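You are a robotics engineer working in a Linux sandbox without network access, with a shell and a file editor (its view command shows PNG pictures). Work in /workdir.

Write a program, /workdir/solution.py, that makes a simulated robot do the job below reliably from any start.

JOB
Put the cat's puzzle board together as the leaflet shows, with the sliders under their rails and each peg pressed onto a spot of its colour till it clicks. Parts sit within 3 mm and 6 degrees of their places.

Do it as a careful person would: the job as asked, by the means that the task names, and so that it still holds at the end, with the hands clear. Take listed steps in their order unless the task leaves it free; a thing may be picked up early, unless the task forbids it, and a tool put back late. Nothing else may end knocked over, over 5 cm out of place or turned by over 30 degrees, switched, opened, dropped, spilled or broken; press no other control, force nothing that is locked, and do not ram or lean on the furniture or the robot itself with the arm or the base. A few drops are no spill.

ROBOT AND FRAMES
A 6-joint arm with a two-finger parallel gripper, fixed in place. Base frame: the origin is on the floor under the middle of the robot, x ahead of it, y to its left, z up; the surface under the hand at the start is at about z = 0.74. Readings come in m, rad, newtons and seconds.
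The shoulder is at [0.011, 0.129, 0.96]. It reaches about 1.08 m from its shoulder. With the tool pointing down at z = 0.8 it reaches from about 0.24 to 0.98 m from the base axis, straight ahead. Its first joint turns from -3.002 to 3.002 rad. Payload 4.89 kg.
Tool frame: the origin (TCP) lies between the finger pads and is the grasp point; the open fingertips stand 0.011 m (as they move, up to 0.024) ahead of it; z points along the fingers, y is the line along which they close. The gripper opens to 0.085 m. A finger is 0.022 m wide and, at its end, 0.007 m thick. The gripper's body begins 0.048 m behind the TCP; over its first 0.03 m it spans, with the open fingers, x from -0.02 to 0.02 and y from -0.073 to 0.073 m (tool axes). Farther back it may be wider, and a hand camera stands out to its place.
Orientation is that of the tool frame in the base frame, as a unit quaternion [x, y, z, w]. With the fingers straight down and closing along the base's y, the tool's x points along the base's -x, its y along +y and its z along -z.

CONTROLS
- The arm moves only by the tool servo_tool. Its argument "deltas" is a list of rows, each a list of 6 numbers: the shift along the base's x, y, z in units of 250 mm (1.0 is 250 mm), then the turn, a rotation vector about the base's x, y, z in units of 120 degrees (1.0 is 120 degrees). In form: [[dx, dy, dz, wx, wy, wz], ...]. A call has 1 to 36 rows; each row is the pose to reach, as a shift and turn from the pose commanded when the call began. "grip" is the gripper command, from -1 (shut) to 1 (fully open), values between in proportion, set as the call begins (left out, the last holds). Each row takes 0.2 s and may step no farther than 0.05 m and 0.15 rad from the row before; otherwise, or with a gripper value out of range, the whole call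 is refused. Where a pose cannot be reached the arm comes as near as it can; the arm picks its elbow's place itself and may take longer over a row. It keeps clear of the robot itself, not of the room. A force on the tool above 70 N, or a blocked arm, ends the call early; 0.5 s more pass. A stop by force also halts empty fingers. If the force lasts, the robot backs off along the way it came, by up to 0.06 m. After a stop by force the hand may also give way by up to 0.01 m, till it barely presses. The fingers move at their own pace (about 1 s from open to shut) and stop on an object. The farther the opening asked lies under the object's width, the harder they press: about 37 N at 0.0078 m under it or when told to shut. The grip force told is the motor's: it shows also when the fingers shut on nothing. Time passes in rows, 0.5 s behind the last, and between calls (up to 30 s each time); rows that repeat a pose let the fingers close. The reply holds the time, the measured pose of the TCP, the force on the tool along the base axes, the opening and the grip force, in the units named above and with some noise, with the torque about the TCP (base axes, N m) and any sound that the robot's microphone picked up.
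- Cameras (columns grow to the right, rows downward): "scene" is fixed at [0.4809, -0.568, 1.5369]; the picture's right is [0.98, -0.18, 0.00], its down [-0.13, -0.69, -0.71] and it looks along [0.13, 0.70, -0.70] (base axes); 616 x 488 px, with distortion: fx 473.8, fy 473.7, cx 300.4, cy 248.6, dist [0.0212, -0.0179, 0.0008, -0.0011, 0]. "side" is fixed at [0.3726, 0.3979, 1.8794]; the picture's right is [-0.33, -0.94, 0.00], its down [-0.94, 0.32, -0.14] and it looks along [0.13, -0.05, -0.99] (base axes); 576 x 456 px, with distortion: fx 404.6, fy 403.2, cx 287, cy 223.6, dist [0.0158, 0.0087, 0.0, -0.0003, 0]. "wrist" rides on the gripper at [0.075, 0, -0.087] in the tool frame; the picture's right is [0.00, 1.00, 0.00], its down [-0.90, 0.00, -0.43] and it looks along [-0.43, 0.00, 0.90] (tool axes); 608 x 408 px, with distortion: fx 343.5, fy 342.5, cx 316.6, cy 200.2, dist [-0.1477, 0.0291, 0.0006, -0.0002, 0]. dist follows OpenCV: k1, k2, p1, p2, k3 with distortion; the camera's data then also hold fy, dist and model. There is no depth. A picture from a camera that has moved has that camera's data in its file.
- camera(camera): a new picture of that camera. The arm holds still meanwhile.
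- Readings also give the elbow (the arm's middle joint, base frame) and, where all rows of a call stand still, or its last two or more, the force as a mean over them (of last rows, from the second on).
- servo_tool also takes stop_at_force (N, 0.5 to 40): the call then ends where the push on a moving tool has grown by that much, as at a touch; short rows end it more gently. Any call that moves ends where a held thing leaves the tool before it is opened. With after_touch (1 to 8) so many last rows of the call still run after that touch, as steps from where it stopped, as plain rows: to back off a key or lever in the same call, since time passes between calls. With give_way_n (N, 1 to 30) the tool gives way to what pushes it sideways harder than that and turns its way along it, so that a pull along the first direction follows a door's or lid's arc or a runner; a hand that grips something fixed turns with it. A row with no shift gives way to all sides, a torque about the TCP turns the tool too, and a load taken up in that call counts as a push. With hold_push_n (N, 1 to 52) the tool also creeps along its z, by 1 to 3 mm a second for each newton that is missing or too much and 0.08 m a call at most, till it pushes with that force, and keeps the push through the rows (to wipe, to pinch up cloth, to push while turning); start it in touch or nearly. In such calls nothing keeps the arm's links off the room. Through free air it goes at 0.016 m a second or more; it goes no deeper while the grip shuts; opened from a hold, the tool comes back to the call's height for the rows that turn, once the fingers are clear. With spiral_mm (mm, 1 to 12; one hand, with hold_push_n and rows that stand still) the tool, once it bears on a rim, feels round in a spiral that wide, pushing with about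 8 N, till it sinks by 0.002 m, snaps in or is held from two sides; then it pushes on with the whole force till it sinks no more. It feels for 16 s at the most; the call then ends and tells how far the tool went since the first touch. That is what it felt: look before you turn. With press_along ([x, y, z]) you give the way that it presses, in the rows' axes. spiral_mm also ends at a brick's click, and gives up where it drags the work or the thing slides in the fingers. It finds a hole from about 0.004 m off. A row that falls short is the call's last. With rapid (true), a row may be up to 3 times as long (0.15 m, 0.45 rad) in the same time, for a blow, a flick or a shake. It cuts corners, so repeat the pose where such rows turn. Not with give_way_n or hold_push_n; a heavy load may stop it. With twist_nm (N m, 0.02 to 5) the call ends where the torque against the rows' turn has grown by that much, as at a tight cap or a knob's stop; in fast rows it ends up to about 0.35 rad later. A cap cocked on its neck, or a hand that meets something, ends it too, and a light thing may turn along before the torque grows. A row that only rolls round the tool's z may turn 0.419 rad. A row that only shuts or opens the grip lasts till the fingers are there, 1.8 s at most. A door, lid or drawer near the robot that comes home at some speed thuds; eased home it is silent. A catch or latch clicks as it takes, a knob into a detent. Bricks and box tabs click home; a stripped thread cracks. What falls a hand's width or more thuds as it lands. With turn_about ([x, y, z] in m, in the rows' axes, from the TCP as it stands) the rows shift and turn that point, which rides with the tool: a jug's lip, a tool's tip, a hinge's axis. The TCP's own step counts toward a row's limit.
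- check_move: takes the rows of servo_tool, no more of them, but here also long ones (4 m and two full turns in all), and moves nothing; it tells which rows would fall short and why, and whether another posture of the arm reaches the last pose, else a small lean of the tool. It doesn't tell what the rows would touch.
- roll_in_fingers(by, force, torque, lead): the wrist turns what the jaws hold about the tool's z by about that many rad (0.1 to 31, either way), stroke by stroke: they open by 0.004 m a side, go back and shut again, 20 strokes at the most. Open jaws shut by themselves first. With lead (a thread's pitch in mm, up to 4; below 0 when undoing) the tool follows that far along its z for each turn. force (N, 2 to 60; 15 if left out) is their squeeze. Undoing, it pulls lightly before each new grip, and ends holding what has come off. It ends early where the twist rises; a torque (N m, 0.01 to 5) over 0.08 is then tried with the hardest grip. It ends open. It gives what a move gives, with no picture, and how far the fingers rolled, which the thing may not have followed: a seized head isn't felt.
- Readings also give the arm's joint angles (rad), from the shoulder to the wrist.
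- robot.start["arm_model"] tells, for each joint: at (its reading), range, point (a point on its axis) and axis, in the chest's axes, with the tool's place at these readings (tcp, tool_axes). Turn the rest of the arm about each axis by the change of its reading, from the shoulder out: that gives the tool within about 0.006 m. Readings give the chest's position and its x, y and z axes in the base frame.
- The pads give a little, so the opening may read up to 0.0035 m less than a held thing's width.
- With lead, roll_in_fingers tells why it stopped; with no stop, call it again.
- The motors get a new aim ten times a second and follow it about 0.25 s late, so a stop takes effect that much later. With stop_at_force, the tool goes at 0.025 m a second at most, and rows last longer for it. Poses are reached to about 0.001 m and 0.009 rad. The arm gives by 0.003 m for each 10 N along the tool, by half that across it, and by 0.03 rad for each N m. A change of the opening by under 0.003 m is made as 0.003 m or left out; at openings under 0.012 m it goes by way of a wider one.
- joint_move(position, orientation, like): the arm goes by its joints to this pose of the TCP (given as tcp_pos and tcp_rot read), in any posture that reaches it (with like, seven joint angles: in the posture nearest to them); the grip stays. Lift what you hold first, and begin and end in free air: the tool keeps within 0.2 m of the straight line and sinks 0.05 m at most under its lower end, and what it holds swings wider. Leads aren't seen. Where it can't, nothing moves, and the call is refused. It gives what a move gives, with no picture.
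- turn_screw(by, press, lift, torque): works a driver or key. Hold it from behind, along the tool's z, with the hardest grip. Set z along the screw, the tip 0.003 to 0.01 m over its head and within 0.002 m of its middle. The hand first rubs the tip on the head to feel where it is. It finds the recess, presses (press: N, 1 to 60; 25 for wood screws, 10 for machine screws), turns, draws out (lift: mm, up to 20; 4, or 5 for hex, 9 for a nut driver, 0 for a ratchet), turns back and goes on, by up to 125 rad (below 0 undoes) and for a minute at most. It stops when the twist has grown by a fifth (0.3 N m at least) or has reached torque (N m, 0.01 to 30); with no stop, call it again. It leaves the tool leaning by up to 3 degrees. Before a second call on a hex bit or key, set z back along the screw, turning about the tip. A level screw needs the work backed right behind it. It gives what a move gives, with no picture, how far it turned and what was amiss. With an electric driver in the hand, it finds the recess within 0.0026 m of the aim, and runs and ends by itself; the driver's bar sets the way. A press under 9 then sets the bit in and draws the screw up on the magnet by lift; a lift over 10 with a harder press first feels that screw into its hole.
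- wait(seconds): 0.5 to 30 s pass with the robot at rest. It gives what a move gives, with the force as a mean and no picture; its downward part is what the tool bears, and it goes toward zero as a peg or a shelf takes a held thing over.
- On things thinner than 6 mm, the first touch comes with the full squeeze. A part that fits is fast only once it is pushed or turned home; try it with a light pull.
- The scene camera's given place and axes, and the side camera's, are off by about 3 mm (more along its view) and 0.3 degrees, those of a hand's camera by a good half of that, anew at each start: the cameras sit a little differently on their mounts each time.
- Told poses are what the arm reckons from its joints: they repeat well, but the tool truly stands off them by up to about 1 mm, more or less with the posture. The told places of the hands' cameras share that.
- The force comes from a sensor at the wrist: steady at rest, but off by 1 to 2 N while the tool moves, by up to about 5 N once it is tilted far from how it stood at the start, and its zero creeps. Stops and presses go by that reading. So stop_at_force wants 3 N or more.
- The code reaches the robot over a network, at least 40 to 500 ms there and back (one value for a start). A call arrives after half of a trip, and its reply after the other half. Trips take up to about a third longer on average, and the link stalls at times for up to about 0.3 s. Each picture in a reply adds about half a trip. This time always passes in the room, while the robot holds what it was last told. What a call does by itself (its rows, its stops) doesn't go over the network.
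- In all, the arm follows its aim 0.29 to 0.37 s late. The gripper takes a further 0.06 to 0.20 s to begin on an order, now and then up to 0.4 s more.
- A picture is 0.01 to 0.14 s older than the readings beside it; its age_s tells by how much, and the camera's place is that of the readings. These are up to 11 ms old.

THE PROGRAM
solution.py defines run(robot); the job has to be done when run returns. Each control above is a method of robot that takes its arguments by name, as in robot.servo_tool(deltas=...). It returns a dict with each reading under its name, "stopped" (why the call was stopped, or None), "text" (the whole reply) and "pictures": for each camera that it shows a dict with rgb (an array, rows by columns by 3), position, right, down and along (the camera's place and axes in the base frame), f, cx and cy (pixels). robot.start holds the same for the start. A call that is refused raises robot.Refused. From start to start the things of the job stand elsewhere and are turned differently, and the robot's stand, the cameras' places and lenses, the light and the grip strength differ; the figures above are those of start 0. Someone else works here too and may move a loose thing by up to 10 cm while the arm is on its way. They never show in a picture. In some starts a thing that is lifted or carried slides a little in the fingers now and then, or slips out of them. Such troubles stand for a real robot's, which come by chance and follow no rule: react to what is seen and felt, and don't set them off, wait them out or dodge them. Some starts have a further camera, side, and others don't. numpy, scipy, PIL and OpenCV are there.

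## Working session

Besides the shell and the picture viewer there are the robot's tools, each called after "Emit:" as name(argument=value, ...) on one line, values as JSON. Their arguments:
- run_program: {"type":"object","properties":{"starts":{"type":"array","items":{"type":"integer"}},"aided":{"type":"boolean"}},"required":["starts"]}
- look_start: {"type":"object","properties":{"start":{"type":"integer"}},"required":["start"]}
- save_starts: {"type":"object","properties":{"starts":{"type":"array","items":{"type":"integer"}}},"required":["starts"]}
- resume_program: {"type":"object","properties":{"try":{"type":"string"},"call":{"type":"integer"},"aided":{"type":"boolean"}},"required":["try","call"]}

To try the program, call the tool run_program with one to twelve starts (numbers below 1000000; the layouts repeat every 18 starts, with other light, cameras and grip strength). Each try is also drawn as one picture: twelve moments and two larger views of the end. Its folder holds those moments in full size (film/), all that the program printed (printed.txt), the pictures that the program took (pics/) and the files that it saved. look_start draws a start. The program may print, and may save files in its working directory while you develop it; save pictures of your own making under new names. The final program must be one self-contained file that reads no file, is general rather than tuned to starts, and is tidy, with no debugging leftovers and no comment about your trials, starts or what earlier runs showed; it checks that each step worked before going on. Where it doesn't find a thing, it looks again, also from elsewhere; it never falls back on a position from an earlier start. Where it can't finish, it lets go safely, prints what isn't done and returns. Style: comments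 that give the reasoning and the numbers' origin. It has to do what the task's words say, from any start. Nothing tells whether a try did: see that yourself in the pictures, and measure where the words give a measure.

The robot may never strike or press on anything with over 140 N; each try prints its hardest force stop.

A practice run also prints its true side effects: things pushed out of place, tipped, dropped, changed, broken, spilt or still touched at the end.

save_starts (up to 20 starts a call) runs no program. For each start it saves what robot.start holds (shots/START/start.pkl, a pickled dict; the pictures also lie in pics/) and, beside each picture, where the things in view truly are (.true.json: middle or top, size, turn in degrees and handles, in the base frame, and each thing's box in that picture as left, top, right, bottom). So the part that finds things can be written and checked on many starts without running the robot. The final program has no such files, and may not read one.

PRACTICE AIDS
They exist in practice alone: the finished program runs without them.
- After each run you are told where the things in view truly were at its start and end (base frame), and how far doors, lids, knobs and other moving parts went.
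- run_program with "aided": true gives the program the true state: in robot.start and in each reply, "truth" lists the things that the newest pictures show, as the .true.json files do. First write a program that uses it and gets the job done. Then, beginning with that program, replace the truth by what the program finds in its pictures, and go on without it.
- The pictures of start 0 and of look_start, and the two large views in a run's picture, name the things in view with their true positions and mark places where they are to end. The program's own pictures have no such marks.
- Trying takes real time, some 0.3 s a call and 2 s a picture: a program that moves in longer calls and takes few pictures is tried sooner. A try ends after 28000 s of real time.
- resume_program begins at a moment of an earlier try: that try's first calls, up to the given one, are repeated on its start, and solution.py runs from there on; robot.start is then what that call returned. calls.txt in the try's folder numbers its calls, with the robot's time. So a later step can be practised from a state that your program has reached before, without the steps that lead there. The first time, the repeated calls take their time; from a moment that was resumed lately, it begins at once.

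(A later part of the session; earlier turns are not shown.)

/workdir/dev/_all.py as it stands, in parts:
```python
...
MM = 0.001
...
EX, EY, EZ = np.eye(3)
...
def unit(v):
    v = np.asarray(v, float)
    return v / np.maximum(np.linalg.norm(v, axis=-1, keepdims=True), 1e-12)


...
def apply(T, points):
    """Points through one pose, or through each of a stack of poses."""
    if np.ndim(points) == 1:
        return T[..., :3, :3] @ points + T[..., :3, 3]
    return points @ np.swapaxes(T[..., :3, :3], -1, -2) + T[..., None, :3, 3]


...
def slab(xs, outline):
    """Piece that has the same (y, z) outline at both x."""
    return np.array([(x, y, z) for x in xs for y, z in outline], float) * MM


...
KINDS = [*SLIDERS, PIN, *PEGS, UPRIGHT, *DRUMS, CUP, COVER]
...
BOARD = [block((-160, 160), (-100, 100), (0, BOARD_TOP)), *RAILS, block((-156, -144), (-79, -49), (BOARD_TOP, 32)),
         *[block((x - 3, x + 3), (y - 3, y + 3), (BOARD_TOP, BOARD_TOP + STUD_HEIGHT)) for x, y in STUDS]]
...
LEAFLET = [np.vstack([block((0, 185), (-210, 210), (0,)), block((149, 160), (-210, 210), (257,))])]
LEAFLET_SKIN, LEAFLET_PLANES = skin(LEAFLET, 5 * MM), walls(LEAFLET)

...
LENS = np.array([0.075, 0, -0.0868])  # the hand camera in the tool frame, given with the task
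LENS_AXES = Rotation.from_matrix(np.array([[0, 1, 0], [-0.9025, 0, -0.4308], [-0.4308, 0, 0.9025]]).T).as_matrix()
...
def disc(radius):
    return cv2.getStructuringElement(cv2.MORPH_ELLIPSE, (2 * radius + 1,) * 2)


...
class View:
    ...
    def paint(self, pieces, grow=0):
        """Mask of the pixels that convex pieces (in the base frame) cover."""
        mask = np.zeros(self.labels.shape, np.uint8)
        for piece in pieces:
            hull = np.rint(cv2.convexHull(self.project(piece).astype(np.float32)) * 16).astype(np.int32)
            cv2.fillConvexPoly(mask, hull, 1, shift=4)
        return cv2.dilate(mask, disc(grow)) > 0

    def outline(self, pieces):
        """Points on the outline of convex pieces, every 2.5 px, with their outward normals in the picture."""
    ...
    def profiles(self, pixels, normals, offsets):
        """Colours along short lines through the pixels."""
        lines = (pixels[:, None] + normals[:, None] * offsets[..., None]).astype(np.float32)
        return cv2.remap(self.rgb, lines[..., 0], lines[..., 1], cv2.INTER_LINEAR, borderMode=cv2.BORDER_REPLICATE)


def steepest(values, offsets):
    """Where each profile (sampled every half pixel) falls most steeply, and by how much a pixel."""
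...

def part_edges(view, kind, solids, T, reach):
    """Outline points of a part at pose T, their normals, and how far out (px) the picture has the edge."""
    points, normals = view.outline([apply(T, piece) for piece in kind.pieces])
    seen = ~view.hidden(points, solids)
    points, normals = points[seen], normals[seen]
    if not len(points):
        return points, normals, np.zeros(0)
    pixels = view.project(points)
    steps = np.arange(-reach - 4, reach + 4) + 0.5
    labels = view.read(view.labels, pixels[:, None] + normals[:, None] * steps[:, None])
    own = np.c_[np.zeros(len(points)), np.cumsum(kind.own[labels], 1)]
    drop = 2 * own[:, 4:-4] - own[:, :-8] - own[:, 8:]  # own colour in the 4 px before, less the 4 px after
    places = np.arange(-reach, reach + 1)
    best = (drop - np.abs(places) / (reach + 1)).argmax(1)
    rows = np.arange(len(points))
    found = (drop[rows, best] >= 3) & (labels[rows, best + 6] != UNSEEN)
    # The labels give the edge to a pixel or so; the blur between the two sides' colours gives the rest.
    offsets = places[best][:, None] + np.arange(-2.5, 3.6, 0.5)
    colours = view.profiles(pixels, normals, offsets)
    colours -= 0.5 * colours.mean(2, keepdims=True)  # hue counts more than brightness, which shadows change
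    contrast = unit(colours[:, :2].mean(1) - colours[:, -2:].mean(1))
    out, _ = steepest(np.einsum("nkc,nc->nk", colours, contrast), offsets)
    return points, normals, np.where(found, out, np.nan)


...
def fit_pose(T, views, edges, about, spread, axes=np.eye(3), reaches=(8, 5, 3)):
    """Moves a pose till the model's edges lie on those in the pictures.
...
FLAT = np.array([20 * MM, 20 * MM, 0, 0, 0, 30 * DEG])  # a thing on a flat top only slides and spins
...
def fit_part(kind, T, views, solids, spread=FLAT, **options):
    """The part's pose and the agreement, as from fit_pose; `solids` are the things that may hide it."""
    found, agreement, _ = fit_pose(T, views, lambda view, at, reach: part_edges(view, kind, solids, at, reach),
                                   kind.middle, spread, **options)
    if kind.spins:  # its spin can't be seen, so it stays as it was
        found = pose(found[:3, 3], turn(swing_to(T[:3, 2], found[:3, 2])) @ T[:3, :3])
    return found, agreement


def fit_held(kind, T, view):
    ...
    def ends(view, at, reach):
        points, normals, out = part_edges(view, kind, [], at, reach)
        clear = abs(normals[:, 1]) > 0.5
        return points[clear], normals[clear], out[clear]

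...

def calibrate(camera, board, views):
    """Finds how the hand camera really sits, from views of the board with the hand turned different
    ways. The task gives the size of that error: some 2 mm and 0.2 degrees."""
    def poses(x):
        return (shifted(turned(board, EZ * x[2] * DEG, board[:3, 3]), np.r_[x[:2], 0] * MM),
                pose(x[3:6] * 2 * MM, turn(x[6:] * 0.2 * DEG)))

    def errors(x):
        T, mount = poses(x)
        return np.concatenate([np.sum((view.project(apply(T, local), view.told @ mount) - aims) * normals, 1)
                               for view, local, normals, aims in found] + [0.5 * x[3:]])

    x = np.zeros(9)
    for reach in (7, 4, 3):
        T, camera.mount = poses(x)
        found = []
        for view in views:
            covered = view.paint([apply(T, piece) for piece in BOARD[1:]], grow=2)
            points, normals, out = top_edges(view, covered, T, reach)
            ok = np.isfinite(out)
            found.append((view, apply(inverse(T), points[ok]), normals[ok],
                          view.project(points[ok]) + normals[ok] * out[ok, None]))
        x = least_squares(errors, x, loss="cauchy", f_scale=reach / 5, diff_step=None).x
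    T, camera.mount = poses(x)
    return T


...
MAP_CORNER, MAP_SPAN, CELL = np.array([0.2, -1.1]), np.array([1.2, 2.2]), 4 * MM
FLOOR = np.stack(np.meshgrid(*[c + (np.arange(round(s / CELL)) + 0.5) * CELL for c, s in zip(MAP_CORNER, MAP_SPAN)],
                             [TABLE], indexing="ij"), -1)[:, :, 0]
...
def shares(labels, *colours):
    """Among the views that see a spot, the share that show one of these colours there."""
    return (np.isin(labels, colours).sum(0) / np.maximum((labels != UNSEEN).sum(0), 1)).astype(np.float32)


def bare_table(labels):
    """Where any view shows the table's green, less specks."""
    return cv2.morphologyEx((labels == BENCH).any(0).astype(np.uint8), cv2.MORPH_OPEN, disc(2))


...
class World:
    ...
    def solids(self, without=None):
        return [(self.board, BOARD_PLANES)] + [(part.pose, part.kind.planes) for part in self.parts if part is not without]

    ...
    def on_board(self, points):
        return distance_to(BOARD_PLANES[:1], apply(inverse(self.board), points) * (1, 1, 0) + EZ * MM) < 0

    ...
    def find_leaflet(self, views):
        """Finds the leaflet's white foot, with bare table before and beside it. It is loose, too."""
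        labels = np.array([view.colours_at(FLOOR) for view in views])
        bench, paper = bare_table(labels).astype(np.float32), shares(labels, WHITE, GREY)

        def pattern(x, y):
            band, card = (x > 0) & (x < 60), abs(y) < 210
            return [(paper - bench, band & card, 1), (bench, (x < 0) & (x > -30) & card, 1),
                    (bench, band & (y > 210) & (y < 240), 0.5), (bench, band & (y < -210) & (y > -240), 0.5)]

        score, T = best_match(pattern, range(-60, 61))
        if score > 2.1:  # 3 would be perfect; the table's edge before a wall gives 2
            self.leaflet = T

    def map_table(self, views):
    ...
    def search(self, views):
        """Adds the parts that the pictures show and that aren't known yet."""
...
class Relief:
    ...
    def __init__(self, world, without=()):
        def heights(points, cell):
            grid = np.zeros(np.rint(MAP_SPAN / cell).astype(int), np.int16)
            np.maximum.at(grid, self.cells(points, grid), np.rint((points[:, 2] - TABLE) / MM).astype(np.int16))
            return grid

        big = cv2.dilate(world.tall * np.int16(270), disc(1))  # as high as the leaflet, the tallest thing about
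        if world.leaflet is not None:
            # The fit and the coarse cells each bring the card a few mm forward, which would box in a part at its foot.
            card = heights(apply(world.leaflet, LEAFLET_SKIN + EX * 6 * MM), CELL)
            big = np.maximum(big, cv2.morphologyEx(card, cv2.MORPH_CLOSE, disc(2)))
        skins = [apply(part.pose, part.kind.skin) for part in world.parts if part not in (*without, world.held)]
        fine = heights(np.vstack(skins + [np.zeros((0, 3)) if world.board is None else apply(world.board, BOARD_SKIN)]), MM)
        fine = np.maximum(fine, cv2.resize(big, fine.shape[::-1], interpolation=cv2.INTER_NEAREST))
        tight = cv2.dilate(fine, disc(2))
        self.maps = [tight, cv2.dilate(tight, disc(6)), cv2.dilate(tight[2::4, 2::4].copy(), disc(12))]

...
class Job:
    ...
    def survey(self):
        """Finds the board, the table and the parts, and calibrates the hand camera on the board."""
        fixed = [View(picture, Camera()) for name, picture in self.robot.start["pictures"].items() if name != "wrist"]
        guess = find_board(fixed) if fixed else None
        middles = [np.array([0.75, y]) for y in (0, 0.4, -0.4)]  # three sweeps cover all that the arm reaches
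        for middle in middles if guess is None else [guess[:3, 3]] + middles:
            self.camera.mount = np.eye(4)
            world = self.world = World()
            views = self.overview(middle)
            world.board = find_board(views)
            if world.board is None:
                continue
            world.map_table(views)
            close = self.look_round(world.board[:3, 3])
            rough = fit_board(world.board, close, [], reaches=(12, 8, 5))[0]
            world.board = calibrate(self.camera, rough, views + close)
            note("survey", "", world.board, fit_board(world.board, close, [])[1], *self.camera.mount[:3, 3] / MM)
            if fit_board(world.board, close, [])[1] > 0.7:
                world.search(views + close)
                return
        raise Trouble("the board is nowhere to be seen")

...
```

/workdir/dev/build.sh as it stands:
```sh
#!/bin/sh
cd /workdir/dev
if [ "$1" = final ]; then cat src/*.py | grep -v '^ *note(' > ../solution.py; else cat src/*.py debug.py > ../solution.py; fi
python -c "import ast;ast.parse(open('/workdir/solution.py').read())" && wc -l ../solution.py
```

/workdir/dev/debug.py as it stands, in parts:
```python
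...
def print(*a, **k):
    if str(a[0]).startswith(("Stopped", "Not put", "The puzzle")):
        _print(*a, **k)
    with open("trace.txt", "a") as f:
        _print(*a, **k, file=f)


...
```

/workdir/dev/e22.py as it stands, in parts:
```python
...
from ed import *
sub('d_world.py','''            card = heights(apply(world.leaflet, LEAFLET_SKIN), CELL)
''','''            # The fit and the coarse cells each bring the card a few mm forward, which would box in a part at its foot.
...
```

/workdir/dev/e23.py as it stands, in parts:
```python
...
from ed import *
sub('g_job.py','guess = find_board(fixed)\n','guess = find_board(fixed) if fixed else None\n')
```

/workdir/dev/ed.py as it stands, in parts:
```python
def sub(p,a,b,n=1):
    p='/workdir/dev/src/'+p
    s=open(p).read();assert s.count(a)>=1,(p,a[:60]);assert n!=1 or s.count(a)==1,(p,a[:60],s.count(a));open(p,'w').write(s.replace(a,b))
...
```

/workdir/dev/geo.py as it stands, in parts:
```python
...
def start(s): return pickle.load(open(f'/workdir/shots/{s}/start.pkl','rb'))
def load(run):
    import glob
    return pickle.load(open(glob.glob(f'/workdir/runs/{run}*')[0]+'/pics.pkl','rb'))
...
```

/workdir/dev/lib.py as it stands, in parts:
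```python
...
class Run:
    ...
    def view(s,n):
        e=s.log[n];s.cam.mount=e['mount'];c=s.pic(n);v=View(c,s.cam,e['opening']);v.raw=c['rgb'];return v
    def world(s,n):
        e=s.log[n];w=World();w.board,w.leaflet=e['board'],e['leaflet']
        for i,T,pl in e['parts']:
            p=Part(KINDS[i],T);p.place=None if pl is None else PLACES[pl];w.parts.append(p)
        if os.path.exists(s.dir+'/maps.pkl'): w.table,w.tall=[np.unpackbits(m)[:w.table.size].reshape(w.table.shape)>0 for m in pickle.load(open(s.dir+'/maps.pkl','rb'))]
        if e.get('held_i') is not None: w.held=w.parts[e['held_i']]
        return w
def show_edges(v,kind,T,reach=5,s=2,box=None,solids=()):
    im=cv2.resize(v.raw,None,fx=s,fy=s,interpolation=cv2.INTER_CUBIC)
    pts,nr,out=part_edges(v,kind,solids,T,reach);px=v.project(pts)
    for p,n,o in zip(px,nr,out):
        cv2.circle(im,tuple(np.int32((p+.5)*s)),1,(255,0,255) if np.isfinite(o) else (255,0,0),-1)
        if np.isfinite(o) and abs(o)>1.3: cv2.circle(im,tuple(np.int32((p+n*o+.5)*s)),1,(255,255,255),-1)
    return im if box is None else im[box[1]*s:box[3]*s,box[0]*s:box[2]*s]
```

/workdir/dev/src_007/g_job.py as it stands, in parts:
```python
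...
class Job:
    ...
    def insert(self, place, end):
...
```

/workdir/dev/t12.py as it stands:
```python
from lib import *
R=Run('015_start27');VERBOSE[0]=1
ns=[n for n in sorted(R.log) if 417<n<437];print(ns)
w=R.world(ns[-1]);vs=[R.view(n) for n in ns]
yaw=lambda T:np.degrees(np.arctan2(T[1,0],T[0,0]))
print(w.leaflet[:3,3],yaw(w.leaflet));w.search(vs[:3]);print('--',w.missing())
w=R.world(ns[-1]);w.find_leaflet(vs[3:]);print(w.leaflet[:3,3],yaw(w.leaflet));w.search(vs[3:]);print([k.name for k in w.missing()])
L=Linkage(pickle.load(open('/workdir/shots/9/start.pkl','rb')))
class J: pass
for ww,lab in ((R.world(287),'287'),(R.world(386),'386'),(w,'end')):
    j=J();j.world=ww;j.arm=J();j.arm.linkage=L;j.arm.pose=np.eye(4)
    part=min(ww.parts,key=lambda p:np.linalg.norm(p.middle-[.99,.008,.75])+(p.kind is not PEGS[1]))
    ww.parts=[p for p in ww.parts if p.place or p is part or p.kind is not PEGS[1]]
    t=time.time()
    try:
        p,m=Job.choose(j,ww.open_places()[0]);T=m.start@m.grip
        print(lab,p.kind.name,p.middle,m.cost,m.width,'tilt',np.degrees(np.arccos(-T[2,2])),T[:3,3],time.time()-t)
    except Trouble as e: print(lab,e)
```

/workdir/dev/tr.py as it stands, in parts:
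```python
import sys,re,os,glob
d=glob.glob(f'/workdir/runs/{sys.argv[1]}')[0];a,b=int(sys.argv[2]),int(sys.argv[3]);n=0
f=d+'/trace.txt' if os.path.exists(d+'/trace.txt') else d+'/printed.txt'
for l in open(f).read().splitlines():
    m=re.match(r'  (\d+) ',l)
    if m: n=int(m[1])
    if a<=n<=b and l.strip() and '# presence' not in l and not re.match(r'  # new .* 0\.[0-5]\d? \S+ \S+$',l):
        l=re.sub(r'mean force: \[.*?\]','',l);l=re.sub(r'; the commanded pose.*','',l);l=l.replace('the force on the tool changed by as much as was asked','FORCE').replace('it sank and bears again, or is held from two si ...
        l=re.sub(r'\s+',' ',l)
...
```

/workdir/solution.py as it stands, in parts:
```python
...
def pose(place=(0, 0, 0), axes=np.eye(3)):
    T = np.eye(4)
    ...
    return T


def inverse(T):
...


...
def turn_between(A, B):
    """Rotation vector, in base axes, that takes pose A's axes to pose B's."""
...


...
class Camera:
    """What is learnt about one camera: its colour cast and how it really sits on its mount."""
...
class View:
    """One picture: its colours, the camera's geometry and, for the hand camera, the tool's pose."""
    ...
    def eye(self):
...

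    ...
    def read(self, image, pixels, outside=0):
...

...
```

View /workdir/dev/v/p.png

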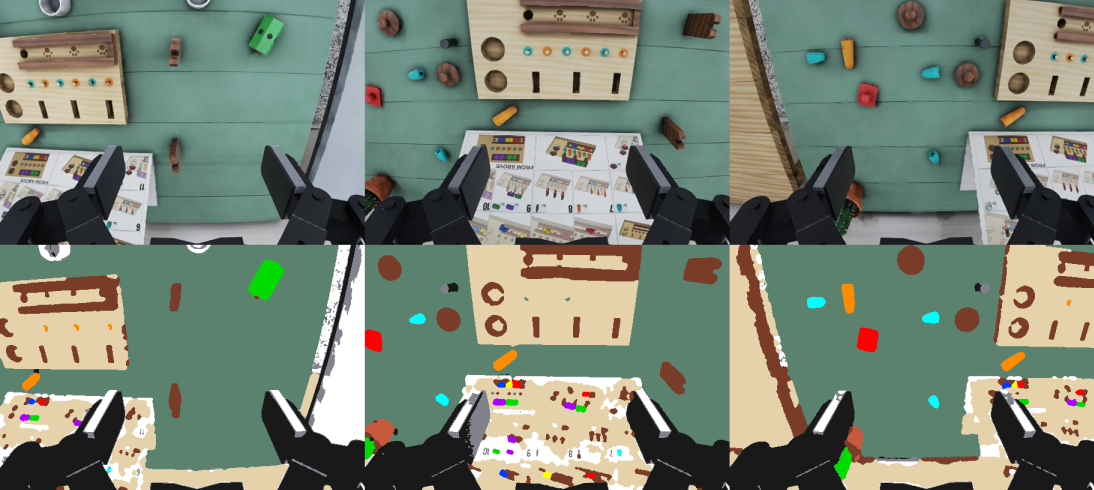

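```bash
cd /workdir/dev; cat > e24.py <<'E'
import sys
sys.path.insert(0,'/workdir/dev')
from ed import *
sub('c_vision.py','''def part_edges(view, kind, solids, T, reach):
    """Outline points of a part at pose T, their normals, and how far out (px) the picture has the edge."""
    points, normals = view.outline([apply(T, piece) for piece in kind.pieces])''','''def part_edges(view, pieces, colours, solids, T, reach):
    """Outline points of a shape at pose T, their normals, and how far out (px) the picture has the edge."""
    points, normals = view.outline([apply(T, piece) for piece in pieces])''')
sub('c_vision.py','np.cumsum(kind.own[labels], 1)','np.cumsum(np.isin(labels, colours), 1)')
sub('c_vision.py','''    colours = view.profiles(pixels, normals, offsets)
    colours -= 0.5 * colours.mean(2, keepdims=True)  # hue counts more than brightness, which shadows change
    contrast = unit(colours[:, :2].mean(1) - colours[:, -2:].mean(1))
    out, _ = steepest(np.einsum("nkc,nc->nk", colours, contrast), offsets)''','''    rgb = view.profiles(pixels, normals, offsets)
    rgb -= 0.5 * rgb.mean(2, keepdims=True)  # hue counts more than brightness, which shadows change
    contrast = unit(rgb[:, :2].mean(1) - rgb[:, -2:].mean(1))
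    out, _ = steepest(np.einsum("nkc,nc->nk", rgb, contrast), offsets)''')
sub('c_vision.py','''    found, agreement, _ = fit_pose(T, views, lambda view, at, reach: part_edges(view, kind, solids, at, reach),
                                   kind.middle, spread, **options)
''','''    def edges(view, at, reach):
        return part_edges(view, kind.pieces, kind.colours, solids, at, reach)

    found, agreement, _ = fit_pose(T, views, edges, kind.middle, spread, **options)
''')
sub('c_vision.py','part_edges(view, kind, [], at, reach)','part_edges(view, kind.pieces, kind.colours, [], at, reach)')
sub('c_vision.py','''def calibrate(camera''','''def fit_leaflet(T, views, solids):
    return fit_pose(T, views, lambda view, at, reach: part_edges(view, LEAFLET_FACE, PAPER, solids, at, reach),
                    np.zeros(3), FLAT / 4)[0]


def calibrate(camera''')
sub('b_shapes.py','''LEAFLET_SKIN, LEAFLET_PLANES =''','''LEAFLET_FACE = [slab((-210, 210), [(0, 1.5), (149, 258)])[:, [1, 0, 2]]]
PAPER = (WHITE, GREY, WOOD)  # in warm light it has the tint of pale wood
LEAFLET_SKIN, LEAFLET_PLANES =''')
sub('d_world.py','''        bench, paper = bare_table(labels).astype(np.float32), shares(labels, WHITE, GREY)
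''','''        bench, paper = bare_table(labels).astype(np.float32), shares(labels, *PAPER) * ~self.on_board(FLOOR)
''')
sub('d_world.py','''        if score > 2.1:  # 3 would be perfect; the table's edge before a wall gives 2
            self.leaflet = T
''','''        if score > 2.3:  # 3 would be perfect; the table's edge before a wall gives 2
            self.leaflet = fit_leaflet(T, views, self.solids())
''')
sub('d_world.py','''            # The fit and the coarse cells each bring the card a few mm forward, which would box in a part at its foot.
            card = heights(apply(world.leaflet, LEAFLET_SKIN + EX * 6 * MM), CELL)
''','''            # Coarse cells bring the card forward by up to their width, which would box in a part at its foot.
            card = heights(apply(world.leaflet, LEAFLET_SKIN + EX * CELL), CELL)
''')
sub('g_job.py','''                world.search(views + close)
''','''                world.find_leaflet(views)  # more exactly, now that the camera is calibrated
                world.search(views + close)
''')
E
python e24.py && ./build.sh; sed -i 's/part_edges(v,kind,solids,T,reach)/part_edges(v,kind.pieces,kind.colours,solids,T,reach)/' lib.py
cat > t18.py <<'E'
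from lib import *
import _all
yaw=lambda T:np.degrees(np.arctan2(T[1,0],T[0,0]))
bm=_all.best_match;S=[0]
def spy(*a):
    r=bm(*a);S[0]=r[0];return r
_all.best_match=spy
for name in ['009_start0']+[d.split('/')[-1] for d in sorted(glob.glob('/workdir/runs/01[05]_*'))]:
    try: R=Run(name)
    except Exception as e: print(name,e);continue
    ns=sorted(R.log);w=R.world(ns[9]);vs=[R.view(n) for n in ns[:6]];R.cam.mount=R.log[ns[9]]['mount'];w.parts=[]
    old=w.leaflet;w.leaflet=None;w.find_leaflet(vs)
    print(name,round(float(S[0]),2),None if old is None else old[:2,3],'->',(w.leaflet[:2,3]*1000).round(1),round(yaw(w.leaflet),1))
E
python t18.py; python t12.py | tail -3
```

```text
1895 ../solution.py
009_start0 2.82 None -> [913.5 363.5] 4.7
010_start1 2.84 [1.014 0.07 ] -> [1016.2   68.4] 1.7
010_start10 2.8 [ 0.986 -0.026] -> [988.5 -20.4] -6.0
010_start11 2.88 [1.07 0.09] -> [1070.2   89.7] 3.0
010_start12 2.79 [ 1.022 -0.018] -> [1023.4  -19.8] 5.7
010_start13 2.8 [ 0.986 -0.07 ] -> [990.1 -71.6] 7.4
010_start15 2.9 [0.974 0.114] -> [978.4 113.5] -0.5
010_start17 2.74 [ 0.898 -0.178] -> [ 897.3 -174.4] -1.5
010_start18 2.79 [0.914 0.362] -> [912.6 364.3] 4.7
010_start2 2.82 [ 1.074 -0.022] -> [1076.4  -21.6] -4.9
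010_start3 2.84 [1.062 0.038] -> [1065.4   40.6] 3.6
010_start7 2.84 [ 1.058 -0.014] -> [1058.5  -17. ] -8.1
010_start9 2.75 [1.03  0.126] -> [1032.4  127.7] -4.1
015_start22 2.86 [ 0.898 -0.218] -> [ 894.9 -218.1] 0.5
015_start23 2.84 [1.058 0.158] -> [1055.8  162. ] -4.7
015_start24 2.84 [0.966 0.062] -> [966.9  62.5] 2.3
015_start26 2.83 [1.022 0.066] -> [1025.8   67. ] -6.0
015_start27 2.81 [1.026 0.126] -> [1030.3  127.9] -4.1
015_start28 2.81 [ 0.99  -0.018] -> [988.8 -20.2] -6.1
015_start32 2.8 None -> [1030.5   74. ] -1.3
015_start34 2.81 [ 0.982 -0.002] -> [980.2   1. ] -8.3
015_start35 2.72 [ 0.894 -0.178] -> [ 896.  -174.3] -1.4
015_start36 2.82 [0.91  0.362] -> [913.1 363. ] 4.7
015_start38 2.82 [ 1.074 -0.022] -> [1075.7  -20.4] -4.9
015_start43 2.81 [ 1.054 -0.018] -> [1057.6  -15.7] -8.0
287 orange peg [0.966 0.008 0.75 ] 6.691106497203732 0.059000000000000004 tilt 31.88408842666334 [0.963 0.008 0.764] 2.3264074325561523
386 upright [0.972 0.091 0.782] 0.06948821097690429 0.044 tilt 10.000000000000233 [0.97  0.091 0.797] 2.6113123893737793
end orange peg [1.025 0.044 0.75 ] 6.773024294019025 0.059000000000000004 tilt 35.23862855690633 [1.022 0.044 0.764] 1.1134185791015625
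```

```bash
cd /workdir/dev; cat > t20.py <<'E'
from lib import *
res={};hs={}
for d in sorted(glob.glob('/workdir/runs/0*/log.pkl')):
    name=d.split('/')[-2]
    if name[:3] not in('008','009','010','015'): continue
    try: R=Run(name)
    except Exception as e: continue
    ns=sorted(R.log);w=R.world(ns[9]);vs=[R.view(n) for n in ns[:9]];R.cam.mount=R.log[ns[9]]['mount']
    for k in KINDS:
        labs=[];hue=[]
        for v in vs:
            for p in w.parts:
                if p.kind is k:
                    m=cv2.erode(v.paint(p.pieces).astype(np.uint8),disc(2))>0
                    m&=~v.fingers&~v.paint([x for q in w.parts if q is not p for x in q.pieces]+[apply(w.board,BOARD[0])])
                    labs.append(v.labels[m]);l=np.log(v.rgb[m]+6);hue.append(np.c_[l[:,0]-l[:,1],l[:,2]-l[:,1]]-R.cam.cast[:2])
        if labs:
            labs=np.concatenate(labs);res.setdefault(k.name,[]).append((round(float(k.own[labs].mean()),2),name,int(np.bincount(labs[~k.own[labs]],minlength=1).argmax())))
            hs.setdefault(k.name,[]).append(np.median(np.vstack(hue),0))
for k,r in res.items():
    h=np.array(hs[k]);print(k,len(r),sorted(r)[:3],'median',np.median([x[0] for x in r]),'hue',h.min(0).round(2),h.max(0).round(2))
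E
python t20.py
```

```text
red slider 46 [(0.99, '009_start5', 3), (1.0, '008_start0', 0), (1.0, '008_start1', 0)] median 1.0 hue [1.19 0.06] [1.52 0.16]
yellow slider 46 [(0.99, '008_start3', 2), (0.99, '009_start6', 2), (0.99, '010_start3', 2)] median 1.0 hue [ 0.24 -1.29] [ 0.36 -0.86]
blue slider 46 [(1.0, '008_start0', 0), (1.0, '008_start1', 0), (1.0, '008_start11', 0)] median 1.0 hue [-0.41  0.62] [-0.24  0.93]
stop pin 46 [(0.9, '009_start10', 3), (0.92, '010_start10', 1), (0.93, '008_start3', 1)] median 0.98 hue [ 0.02 -0.01] [0.18 0.16]
teal peg 46 [(0.99, '008_start14', 1), (0.99, '009_start14', 1), (0.99, '015_start32', 6)] median 1.0 hue [-1.13  0.1 ] [-0.91  0.16]
orange peg 46 [(0.96, '008_start3', 7), (0.96, '008_start9', 7), (0.97, '009_start10', 3)] median 0.99 hue [ 0.54 -0.91] [ 0.82 -0.76]
upright 46 [(0.97, '015_start32', 6), (0.99, '008_start7', 2), (0.99, '010_start7', 2)] median 1.0 hue [ 0.54 -0.24] [ 0.65 -0.13]
purple drum 46 [(0.95, '008_start14', 5), (0.95, '009_start14', 5), (0.96, '009_start6', 5)] median 0.99 hue [0.59 0.69] [0.81 1.08]
green drum 44 [(0.97, '009_start12', 3), (0.97, '010_start12', 3), (0.97, '010_start18', 3)] median 0.99 hue [-0.61 -0.61] [-0.37 -0.36]
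cup 46 [(0.88, '008_start0', 2), (0.88, '009_start0', 2), (0.88, '015_start26', 2)] median 0.96 hue [0.21 0.12] [0.25 0.16]
cover 46 [(0.99, '008_start3', 2), (0.99, '010_start18', 7), (0.99, '015_start32', 6)] median 1.0 hue [ 0.54 -0.12] [ 0.64 -0.05]
```

Emit:
resume_program(try="015_start27", call=386, aided=true)

```text
start 27: the program ran to its end; ended at 1502 s after 477 calls; force stops 0; side effects: none; picture: runs/020_start27/film.png
truly, at the start (base frame, m): puzzle board middle [0.838, 0.084, 0.758], turned -89.0 degrees; red slider middle [1.044, -0.3, 0.753], turned 95.0 degrees; yellow slider middle [0.764, -0.404, 0.753], turned 171.0 degrees; blue slider middle [0.975, -0.371, 0.753], turned -18.0 degrees; stop pin middle [0.637, 0.163, 0.761], turned -179.0 degrees; notched upright middle [0.766, 0.322, 0.782], turned 30.0 degrees; notched upright middle [0.974, 0.092, 0.782], turned 178.0 degrees; notched upright middle [0.972, 0.281, 0.782], turned -54.0 degrees; green treat drum middle [0.668, 0.384, 0.759], turned 107.0 degrees; purple treat drum middle [0.694, 0.544, 0.759], turned -35.0 degrees; treat cup middle [0.949, 0.346, 0.758], turned 79.0 degrees; cup cover middle [0.835, -0.238, 0.755], turned -121.0 degrees; treat cup middle [0.669, 0.221, 0.758], turned 151.0 degrees; cup cover middle [0.655, 0.087, 0.755], turned -116.0 degrees; tall orange peg middle [0.746, -0.319, 0.75], turned 76.0 degrees; short teal peg middle [0.779, -0.156, 0.75], turned 50.0 degrees
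truly, at the end (base frame, m): puzzle board middle [0.835, 0.083, 0.758], turned -89.0 degrees; red slider middle [0.768, 0.184, 0.777], turned 91.0 degrees; yellow slider middle [0.77, 0.133, 0.777], turned -88.0 degrees; blue slider middle [0.771, 0.083, 0.777], turned 91.0 degrees; stop pin middle [0.771, 0.034, 0.768], turned 167.0 degrees; notched upright middle [0.899, 0.048, 0.789], turned 91.0 degrees; notched upright middle [0.896, 0.212, 0.789], turned 91.0 degrees; notched upright middle [0.898, 0.13, 0.789], turned -89.0 degrees; green treat drum middle [0.897, 0.171, 0.819], turned 91.0 degrees; purple treat drum middle [0.898, 0.089, 0.819], turned -89.0 degrees; treat cup middle [0.899, -0.034, 0.765], turned 65.0 degrees; cup cover middle [0.898, -0.035, 0.791], turned -105.0 degrees; treat cup middle [0.836, -0.036, 0.765], turned 118.0 degrees; cup cover middle [0.835, -0.036, 0.791], turned -130.0 degrees; tall orange peg middle [0.836, 0.144, 0.793], turned -103.0 degrees; short teal peg middle [0.835, 0.181, 0.781], turned -178.0 degrees
The puzzle is put together.
```

```bash
cd /workdir/dev; grep -n "Setback\|^==" ../runs/020_start27/trace.txt | cut -c1-130 | tail -22; n=$(grep "^== orange peg.*w 59" ../runs/020_start27/trace.txt | head -1 | sed 's/.*call \([0-9]*\).*/\1/'); python tr.py 020_start27 $n $((n+16)) | cut -c1-150
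```

```text
197:Setback: the teal peg is fast to the board
241:== teal peg t=889.6 call 121 cost 0.4 w 22 tilt 0>0 last True at [837. 107. 764.]
255:Setback: the teal peg is fast to the board
297:== teal peg t=930.0 call 145 cost 0.3 w 22 tilt 0>0 last True at [838.  33. 764.]
309:Setback: the teal peg is fast to the board
356:== orange peg t=969.6 call 168 cost 0.1 w 21 tilt 0>0 last True at [834. 217. 764.]
373:Setback: the orange peg is fast to the board
423:== orange peg t=1012.4 call 191 cost 0.1 w 21 tilt 0>0 last True at [835. 143. 764.]
436:Setback: the orange peg is fast to the board
486:== upright t=1049.4 call 214 cost 0.1 w 44 tilt 10>10 last False at [973.  91. 740.]
509:== orange peg t=1076.8 call 227 cost 6.7 w 59 tilt 10>10 last False at [1010.  -10.  752.]
531:== orange peg t=1105.4 call 243 cost 3.0 w 22 tilt 44>50 last False at [ 755. -286.  752.]
564:== orange peg t=1133.1 call 258 cost 0.1 w 21 tilt 0>0 last True at [ 726. -286.  740.]
604:== upright t=1173.2 call 283 cost 0.1 w 14 tilt 0>0 last True at [ 738. -175.  740.]
637:== upright t=1209.0 call 304 cost 0.6 w 14 tilt 10>10 last True at [971. 281. 740.]
669:== upright t=1248.2 call 325 cost 0.1 w 14 tilt 0>0 last True at [765. 322. 740.]
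704:== purple drum t=1288.3 call 347 cost 0.1 w 44 tilt 0>0 last True at [693. 543. 740.]
739:== green drum t=1324.7 call 368 cost 0.1 w 44 tilt 0>0 last True at [667. 383. 740.]
773:== cup t=1358.1 call 388 cost 0.6 w 46 tilt 10>10 last True at [948. 346. 740.]
803:== cup t=1394.1 call 409 cost 0.1 w 46 tilt 0>0 last True at [668. 221. 740.]
835:== cover t=1426.6 call 430 cost 0.1 w 19 tilt 0>0 last True at [ 834. -239.  740.]
866:== cover t=1458.5 call 450 cost 0.1 w 19 tilt 0>0 last True at [654.  86. 740.]
 227 t=1076.8 rows 2 p=[ 736.5 -172.5 846.3] F=[0.0, 0.2, 0.5] o=55.9/0.0 
== orange peg t=1076.8 call 227 cost 6.7 w 59 tilt 10>10 last False at [1010. -10. 752.]
 228 t=1079.0 rows 1 p=[ 736.5 -172.3 867. ] F=[-0.2, 0.2, -0.2] o=55.9/0.1 
 229 t=1081.8 rows 10 {grip: 1.0} p=[995.2 20.6 861.9] F=[0.0, -0.7, 0.0] o=84.8/0.0 
 230 t=1083.2 rows 3 p=[995.2 20.2 832. ] F=[0.2, 0.1, 0.8] o=84.8/0.0 
 231 picture
 # pick orange peg d=[-0.2 -0.1 -0. ] r=[ 0. -0. -0.]
 232 t=1084.8 rows 1 {grip: 0.62} p=[995.2 20.2 832. ] F=[0.3, 0.2, 0.7] o=68.9/0.1 
 233 t=1086.0 rows 2 p=[1008.2 19.1 784.2] F=[-0.1, -0.1, 1.8] o=68.9/0.1 
 234 t=1087.8 rows 5 {saf: 7} p=[1007.2 19.6 762.8] F=[0.2, 0.0, 1.1] o=68.9/0.0 
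 235 t=1089.1 rows 1 {grip: 0.27} p=[1007.1 19.6 763.1] F=[-0.5, -0.3, 1.2] o=58.8/27.1 
 236 t=1090.2 rows 2 p=[1007.5 19.4 800.7] F=[0.2, -0.5, -0.4] o=58.8/26.5 
 237 t=1095.4 rows 22 p=[ 825.7 -180.2 840.3] F=[0.2, 0.2, 0.1] o=58.8/27.6 
 238 t=1098.9 rows 14 p=[ 725.7 -289. 798. ] F=[0.1, 0.8, 0.1] o=58.8/27.0 
 239 t=1100.1 rows 2 p=[ 726.1 -288.9 792.5] F=[-0.2, 0.1, 0.2] o=58.8/26.4 
 240 picture
 # TRUE held orange peg d=[109.7 430.2 13.8] in tool [-429.3 -94.7 63.2] tilt 0 for 94
 241 t=1102.9 rows 8 {saf: 5} p=[ 725.8 -289.4 763. ] F=[-0.4, 0.1, 0.5] o=58.8/26.3 row 8: FORCE
 # down d=[ 0. -0.7 -0.1] r=[-0. 0. 0.]
 242 t=1104.3 rows 1 {grip: 0.67} p=[ 725.8 -289.3 763. ] F=[-0.4, 0.2, 0.3] o=70.4/0.1 
 243 t=1105.4 rows 2 p=[ 725.5 -289. 788.1] F=[-0.8, 0.4, 0.4] o=70.4/0.0 
== orange peg t=1105.4 call 243 cost 3.0 w 22 tilt 44>50 last False at [ 755. -286. 752.]
```

View /workdir/runs/020_start27/film.png

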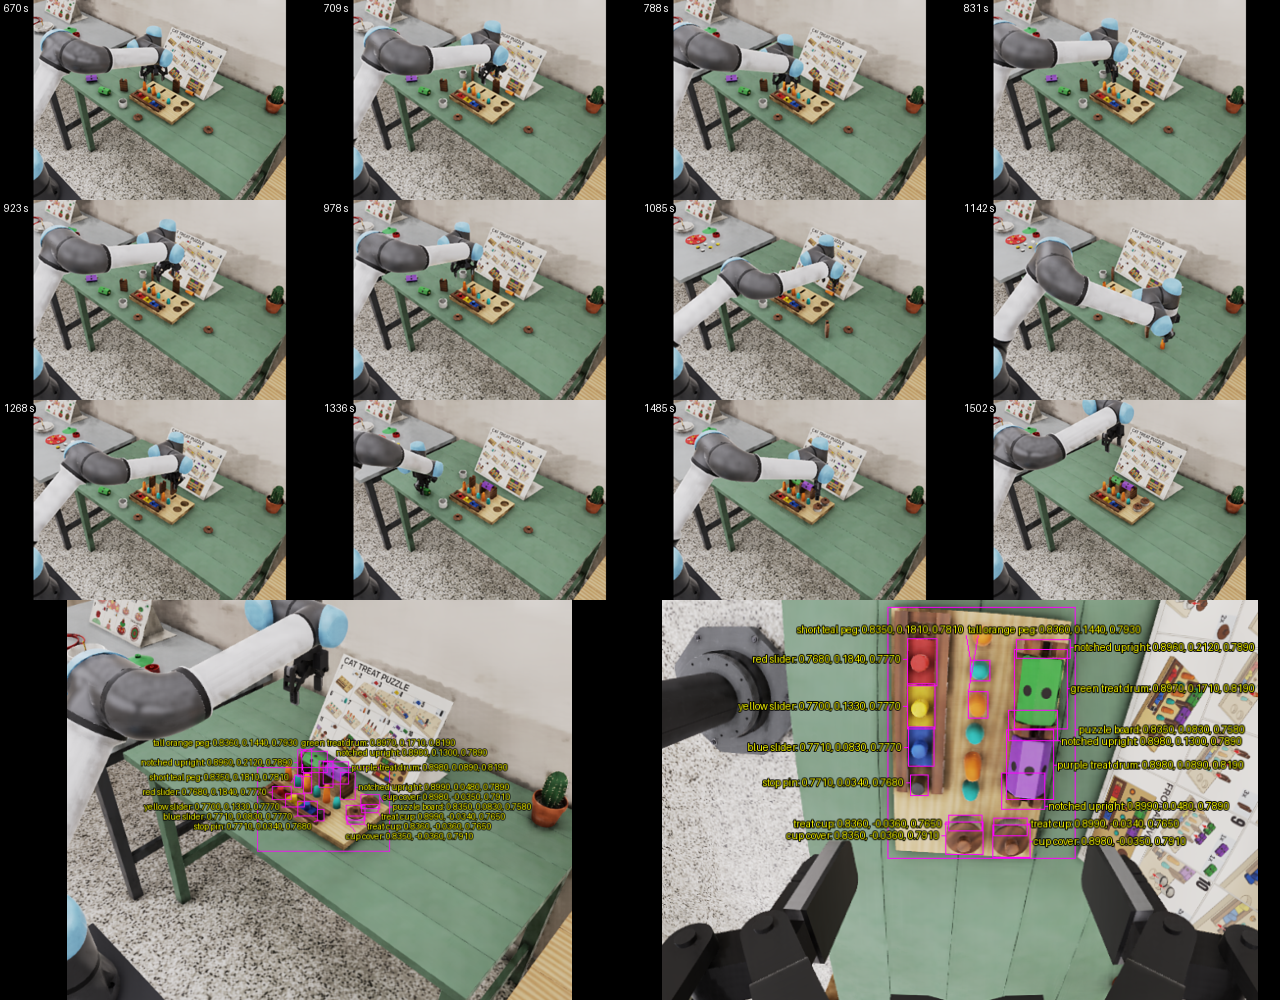

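```bash
cd /workdir/dev; cat > t21.py <<'E'
from lib import *
import ast,re
for s in range(18):
    st=pickle.load(open(f'/workdir/shots/{s}/start.pkl','rb'));c=st['pictures']['wrist']
    T=pose(st['tcp_pos'],Rotation.from_quat(st['tcp_rot']).as_matrix());v=View(c,Camera(),0.085)
    d=inverse(T)@v.tool
    tr=json.load(open(f'/workdir/shots/{s}/pics/000_scene.true.json'));tr=tr if isinstance(tr,list) else tr['things']
    print(s,(d[:3,3]*1000).round(1),np.degrees(turn_between(np.eye(4),d)).round(2),round(c['f']),c['rgb'].shape,np.round(st['chest position'],3),tr[0]['foot_top_z'][0],list(st['pictures']))
E
python t21.py; ./build.sh final; python - <<'E'
import ast,re,collections
src=open('/workdir/solution.py').read();t=ast.parse(src)
words=collections.Counter(re.findall(r'[A-Za-z_]\w*',re.sub(r'#.*','',src)))
defs=set()
for n in ast.walk(t):
    if isinstance(n,(ast.FunctionDef,ast.ClassDef)): defs.add(n.name)
    if isinstance(n,ast.Name) and isinstance(n.ctx,ast.Store): defs.add(n.id)
    if isinstance(n,ast.Attribute) and isinstance(n.ctx,ast.Store): defs.add(n.attr)
    if isinstance(n,ast.alias): defs.add(n.asname or n.name)
print('once:',[d for d in defs if words[d]<2])
for f in ast.walk(t):
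    if isinstance(f,ast.FunctionDef):
        st={n.id for n in ast.walk(f) if isinstance(n,ast.Name) and isinstance(n.ctx,ast.Store)}|{a.arg for a in f.args.args}
        ld={n.id for n in ast.walk(f) if isinstance(n,ast.Name) and isinstance(n.ctx,ast.Load)}
        if st-ld-{'_','self'}: print(f.name,st-ld-{'_','self'})
print([(i+1,len(l)) for i,l in enumerate(src.splitlines()) if len(l)>120])
E
./build.sh
```

```text
0 [-0.5 -0.1 -0. ] [0.05 0.   0.04] 344 (408, 608, 3) [-0.   -0.    0.96] 0.74 ['scene', 'wrist', 'side']
1 [-0.2 -0.4  0.5] [-0.05  0.04  0.03] 344 (408, 608, 3) [ 0.   -0.    0.96] 0.74 ['scene', 'wrist', 'side']
2 [0.6 0.2 0.4] [ 0.05 -0.03 -0.06] 344 (408, 608, 3) [ 0.   -0.    0.96] 0.74 ['scene', 'wrist', 'side']
3 [ 0.3 -0.4 -0.1] [ 0.05 -0.01 -0.05] 344 (408, 608, 3) [0.   0.   0.96] 0.74 ['scene', 'wrist', 'side']
4 [-0.7 -0.1 -0.2] [ 0.04 -0.06 -0.06] 344 (408, 608, 3) [-0.   -0.    0.96] 0.74 ['scene', 'wrist', 'side']
5 [-0.1 -0.8 -0.1] [0.07 0.04 0.02] 344 (408, 608, 3) [-0.   -0.    0.96] 0.74 ['scene', 'wrist', 'side']
6 [-0.1 -0.8  0.1] [ 0.03 -0.06 -0.12] 344 (408, 608, 3) [ 0.   -0.    0.96] 0.74 ['scene', 'wrist', 'side']
7 [-0.3 -0.2  0.4] [-0.07  0.01 -0.01] 344 (408, 608, 3) [ 0.   -0.    0.96] 0.74 ['scene', 'wrist', 'side']
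8 [-0.5  0.5  0.2] [-0.12  0.13 -0.02] 344 (408, 608, 3) [-0.   -0.    0.96] 0.74 ['scene', 'wrist', 'side']
9 [-0.6  0.2 -0.1] [ 0.02  0.07 -0.11] 344 (408, 608, 3) [0.   0.   0.96] 0.74 ['scene', 'wrist', 'side']
10 [ 0.   0.6 -0. ] [-0.02  0.   -0.  ] 344 (408, 608, 3) [ 0.   -0.    0.96] 0.74 ['scene', 'wrist', 'side']
11 [-0.2  0.9  0.2] [ 0.02 -0.05  0.06] 344 (408, 608, 3) [-0.   -0.    0.96] 0.74 ['scene', 'wrist', 'side']
12 [1.  0.2 0.3] [ 0.05  0.04 -0.03] 344 (408, 608, 3) [-0.    0.    0.96] 0.74 ['scene', 'wrist', 'side']
13 [-0.4  0.6  0.3] [-0.02  0.02 -0.09] 344 (408, 608, 3) [-0.   -0.    0.96] 0.74 ['scene', 'wrist', 'side']
14 [ 0.5 -0.1  0.1] [ 0.05 -0.02  0.04] 344 (408, 608, 3) [ 0.   -0.    0.96] 0.74 ['scene', 'wrist', 'side']
15 [ 0.8 -0.4  0.4] [ 0.04  0.06 -0.01] 344 (408, 608, 3) [0.   0.   0.96] 0.74 ['scene', 'wrist', 'side']
16 [0.7 0.1 0.3] [-0.02  0.01  0.  ] 344 (408, 608, 3) [-0.   -0.    0.96] 0.74 ['scene', 'wrist', 'side']
17 [-0.1  0.5 -0. ] [ 0.03 -0.02  0.11] 344 (408, 608, 3) [0.   0.   0.96] 0.74 ['scene', 'wrist', 'side']
1789 ../solution.py
once: ['run']
[(776, 123), (948, 126), (1000, 124), (1050, 121), (1098, 123), (1106, 124), (1179, 122), (1332, 125), (1372, 121), (1384, 125), (1530, 121), (1572, 122), (1612, 128), (1701, 122)]
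1895 ../solution.py
```

```bash
cd /workdir/dev; cat > t22.py <<'E'
from lib import *
import re
for name in ['015_start22','015_start23','015_start24','015_start26','015_start34','015_start35','010_start12','010_start11']:
    R=Run(name);P={}
    for l in open(R.dir+'/trace.txt'):
        m=re.match(r'\s*(\d+) t=[\d.]+ rows.*?p=\[(.*?)\]',l)
        if m: P[int(m.group(1))]=np.array(m.group(2).split(),float)
    d=[]
    for n in sorted(R.log):
        if n-1 in P:
            c=json.load(open(R.files[n]+'.json'));ax=Rotation.from_matrix(np.array([c['right'],c['down'],c['along']]).T).as_matrix()
            T=pose(c['position'],ax)@inverse(pose(LENS,LENS_AXES));d.append((T[:3,3]*1000-P[n-1])@T[:3,:3])
    d=np.array(d);print(name,len(d),d.mean(0).round(2),d.std(0).round(2))
E
python t22.py
```

```text
015_start22 124 [ 0.27 -0.34  0.13] [0.4  0.35 0.21]
015_start23 135 [ 0.23 -0.56  0.17] [0.6  0.37 0.23]
015_start24 126 [-0.01  0.49  0.06] [0.51 0.36 0.23]
015_start26 108 [ 0.11 -0.33  0.01] [0.43 0.23 0.18]
015_start34 120 [-0.31  0.1   0.04] [0.31 0.44 0.2 ]
015_start35 113 [0.48 0.08 0.04] [0.3  0.37 0.2 ]
010_start12 126 [0.56 0.18 0.26] [0.4  0.49 0.25]
010_start11 119 [-0.04  0.52  0.18] [0.57 0.38 0.24]
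```

```bash
cd /workdir/dev; head -c 900 ../runs/020_start27/calls.txt; echo; grep -c snap ../runs/015_start26/calls.txt; awk 'length>120 && !/^ *note\(/ {print FILENAME":"FNR": "$0}' src/*.py
```

```text
1 3.4 s servo_tool
2 5.6 s servo_tool
3 5.7 s camera
4 8.6 s servo_tool
5 8.8 s camera
6 11.7 s servo_tool
7 11.8 s camera
8 14.7 s servo_tool
9 14.9 s camera
10 17.8 s servo_tool
11 17.9 s camera
12 20.7 s servo_tool
13 20.9 s camera
14 32.4 s servo_tool
15 32.5 s camera
16 36.2 s servo_tool
17 36.3 s camera
18 39.8 s servo_tool
19 39.9 s camera
20 60.3 s servo_tool
21 62.0 s servo_tool
22 63.1 s servo_tool
23 63.3 s camera
24 65.5 s servo_tool
25 66.9 s servo_tool
26 68.6 s servo_tool
27 70.1 s servo_tool
28 71.3 s servo_tool
29 75.1 s servo_tool
30 76.3 s servo_tool
31 76.5 s camera
32 79.2 s servo_tool
33 80.4 s servo_tool
34 81.5 s servo_tool
35 83.4 s servo_tool
36 86.0 s servo_tool
37 87.1 s servo_tool
38 87.3 s camera
39 89.3 s servo_tool
40 90.5 s servo_tool
41 92.0 s servo_tool
42 93.6 s servo_tool
43 94.8 s servo_tool
44 96.9 s servo_tool
45 98.1 s servo_tool
46 98.3 s camera

0
src/d_world.py:131:         return [(self.board, BOARD_PLANES)] + [(part.pose, part.kind.planes) for part in self.parts if part is not without]
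src/d_world.py:307:                 seeing = {view: pictures[view] for view, row in zip(views, labels) if np.isin(row[blob[area]], colours).any()}
src/d_world.py:359:         fine = heights(np.vstack(skins + [np.zeros((0, 3)) if world.board is None else apply(world.board, BOARD_SKIN)]), MM)
src/e_arm.py:37:         q3 = np.arccos(np.clip((r * r + h * h - self.upper ** 2 - self.fore ** 2) / (2 * self.upper * self.fore), -1, 1))
src/e_arm.py:85:             count = int(max(np.linalg.norm(T[:3, 3] - start[:3, 3]) / step, np.linalg.norm(turn_between(start, T)) / 0.14))
src/e_arm.py:93:             deltas = [np.r_[(T[:3, 3] - start[:3, 3]) / 0.25, turn_between(start, T) / (120 * DEG)].tolist() for T in batch]
src/e_arm.py:166:         count = int(max(np.linalg.norm(goal[:3, 3] - self.aim[:3, 3]) / 0.04, np.abs(ends[1] - ends[0]).max() / 0.13)) + 1
src/f_plan.py:136:             costs, poses = (np.array(column) for column in zip(*[self.options(kind.lying(axes, spot)) for axes in all_axes]))
src/f_plan.py:176:         return min((move for move in moves if move and np.isfinite(move.cost)), key=lambda move: move.cost, default=None)
src/g_job.py:12: PEG_HOPS = [heading(angle * DEG) * radius * MM for radius, first in ((1.3, 0), (2.4, 30)) for angle in range(first, 360, 60)]
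src/g_job.py:160:             self.let_go(next((place for place in world.open_places() if part.kind in PEGS and place.kind is part.kind and
src/g_job.py:203:         planner = Planner(self.arm.linkage, self.world, part, (inverse(self.hold)[None], np.array([self.arm.opening]), 0))
src/g_job.py:245:             T, agreement = fit_part(UPRIGHT, upright.pose, [view], world.solids(without=upright), FLAT / 7 * (1, 1, 0, 0, 0, 0))
src/g_job.py:341:                         key=lambda part: np.linalg.norm(part.middle - self.arm.pose[:3, 3]) - world.on_board(part.middle))
```

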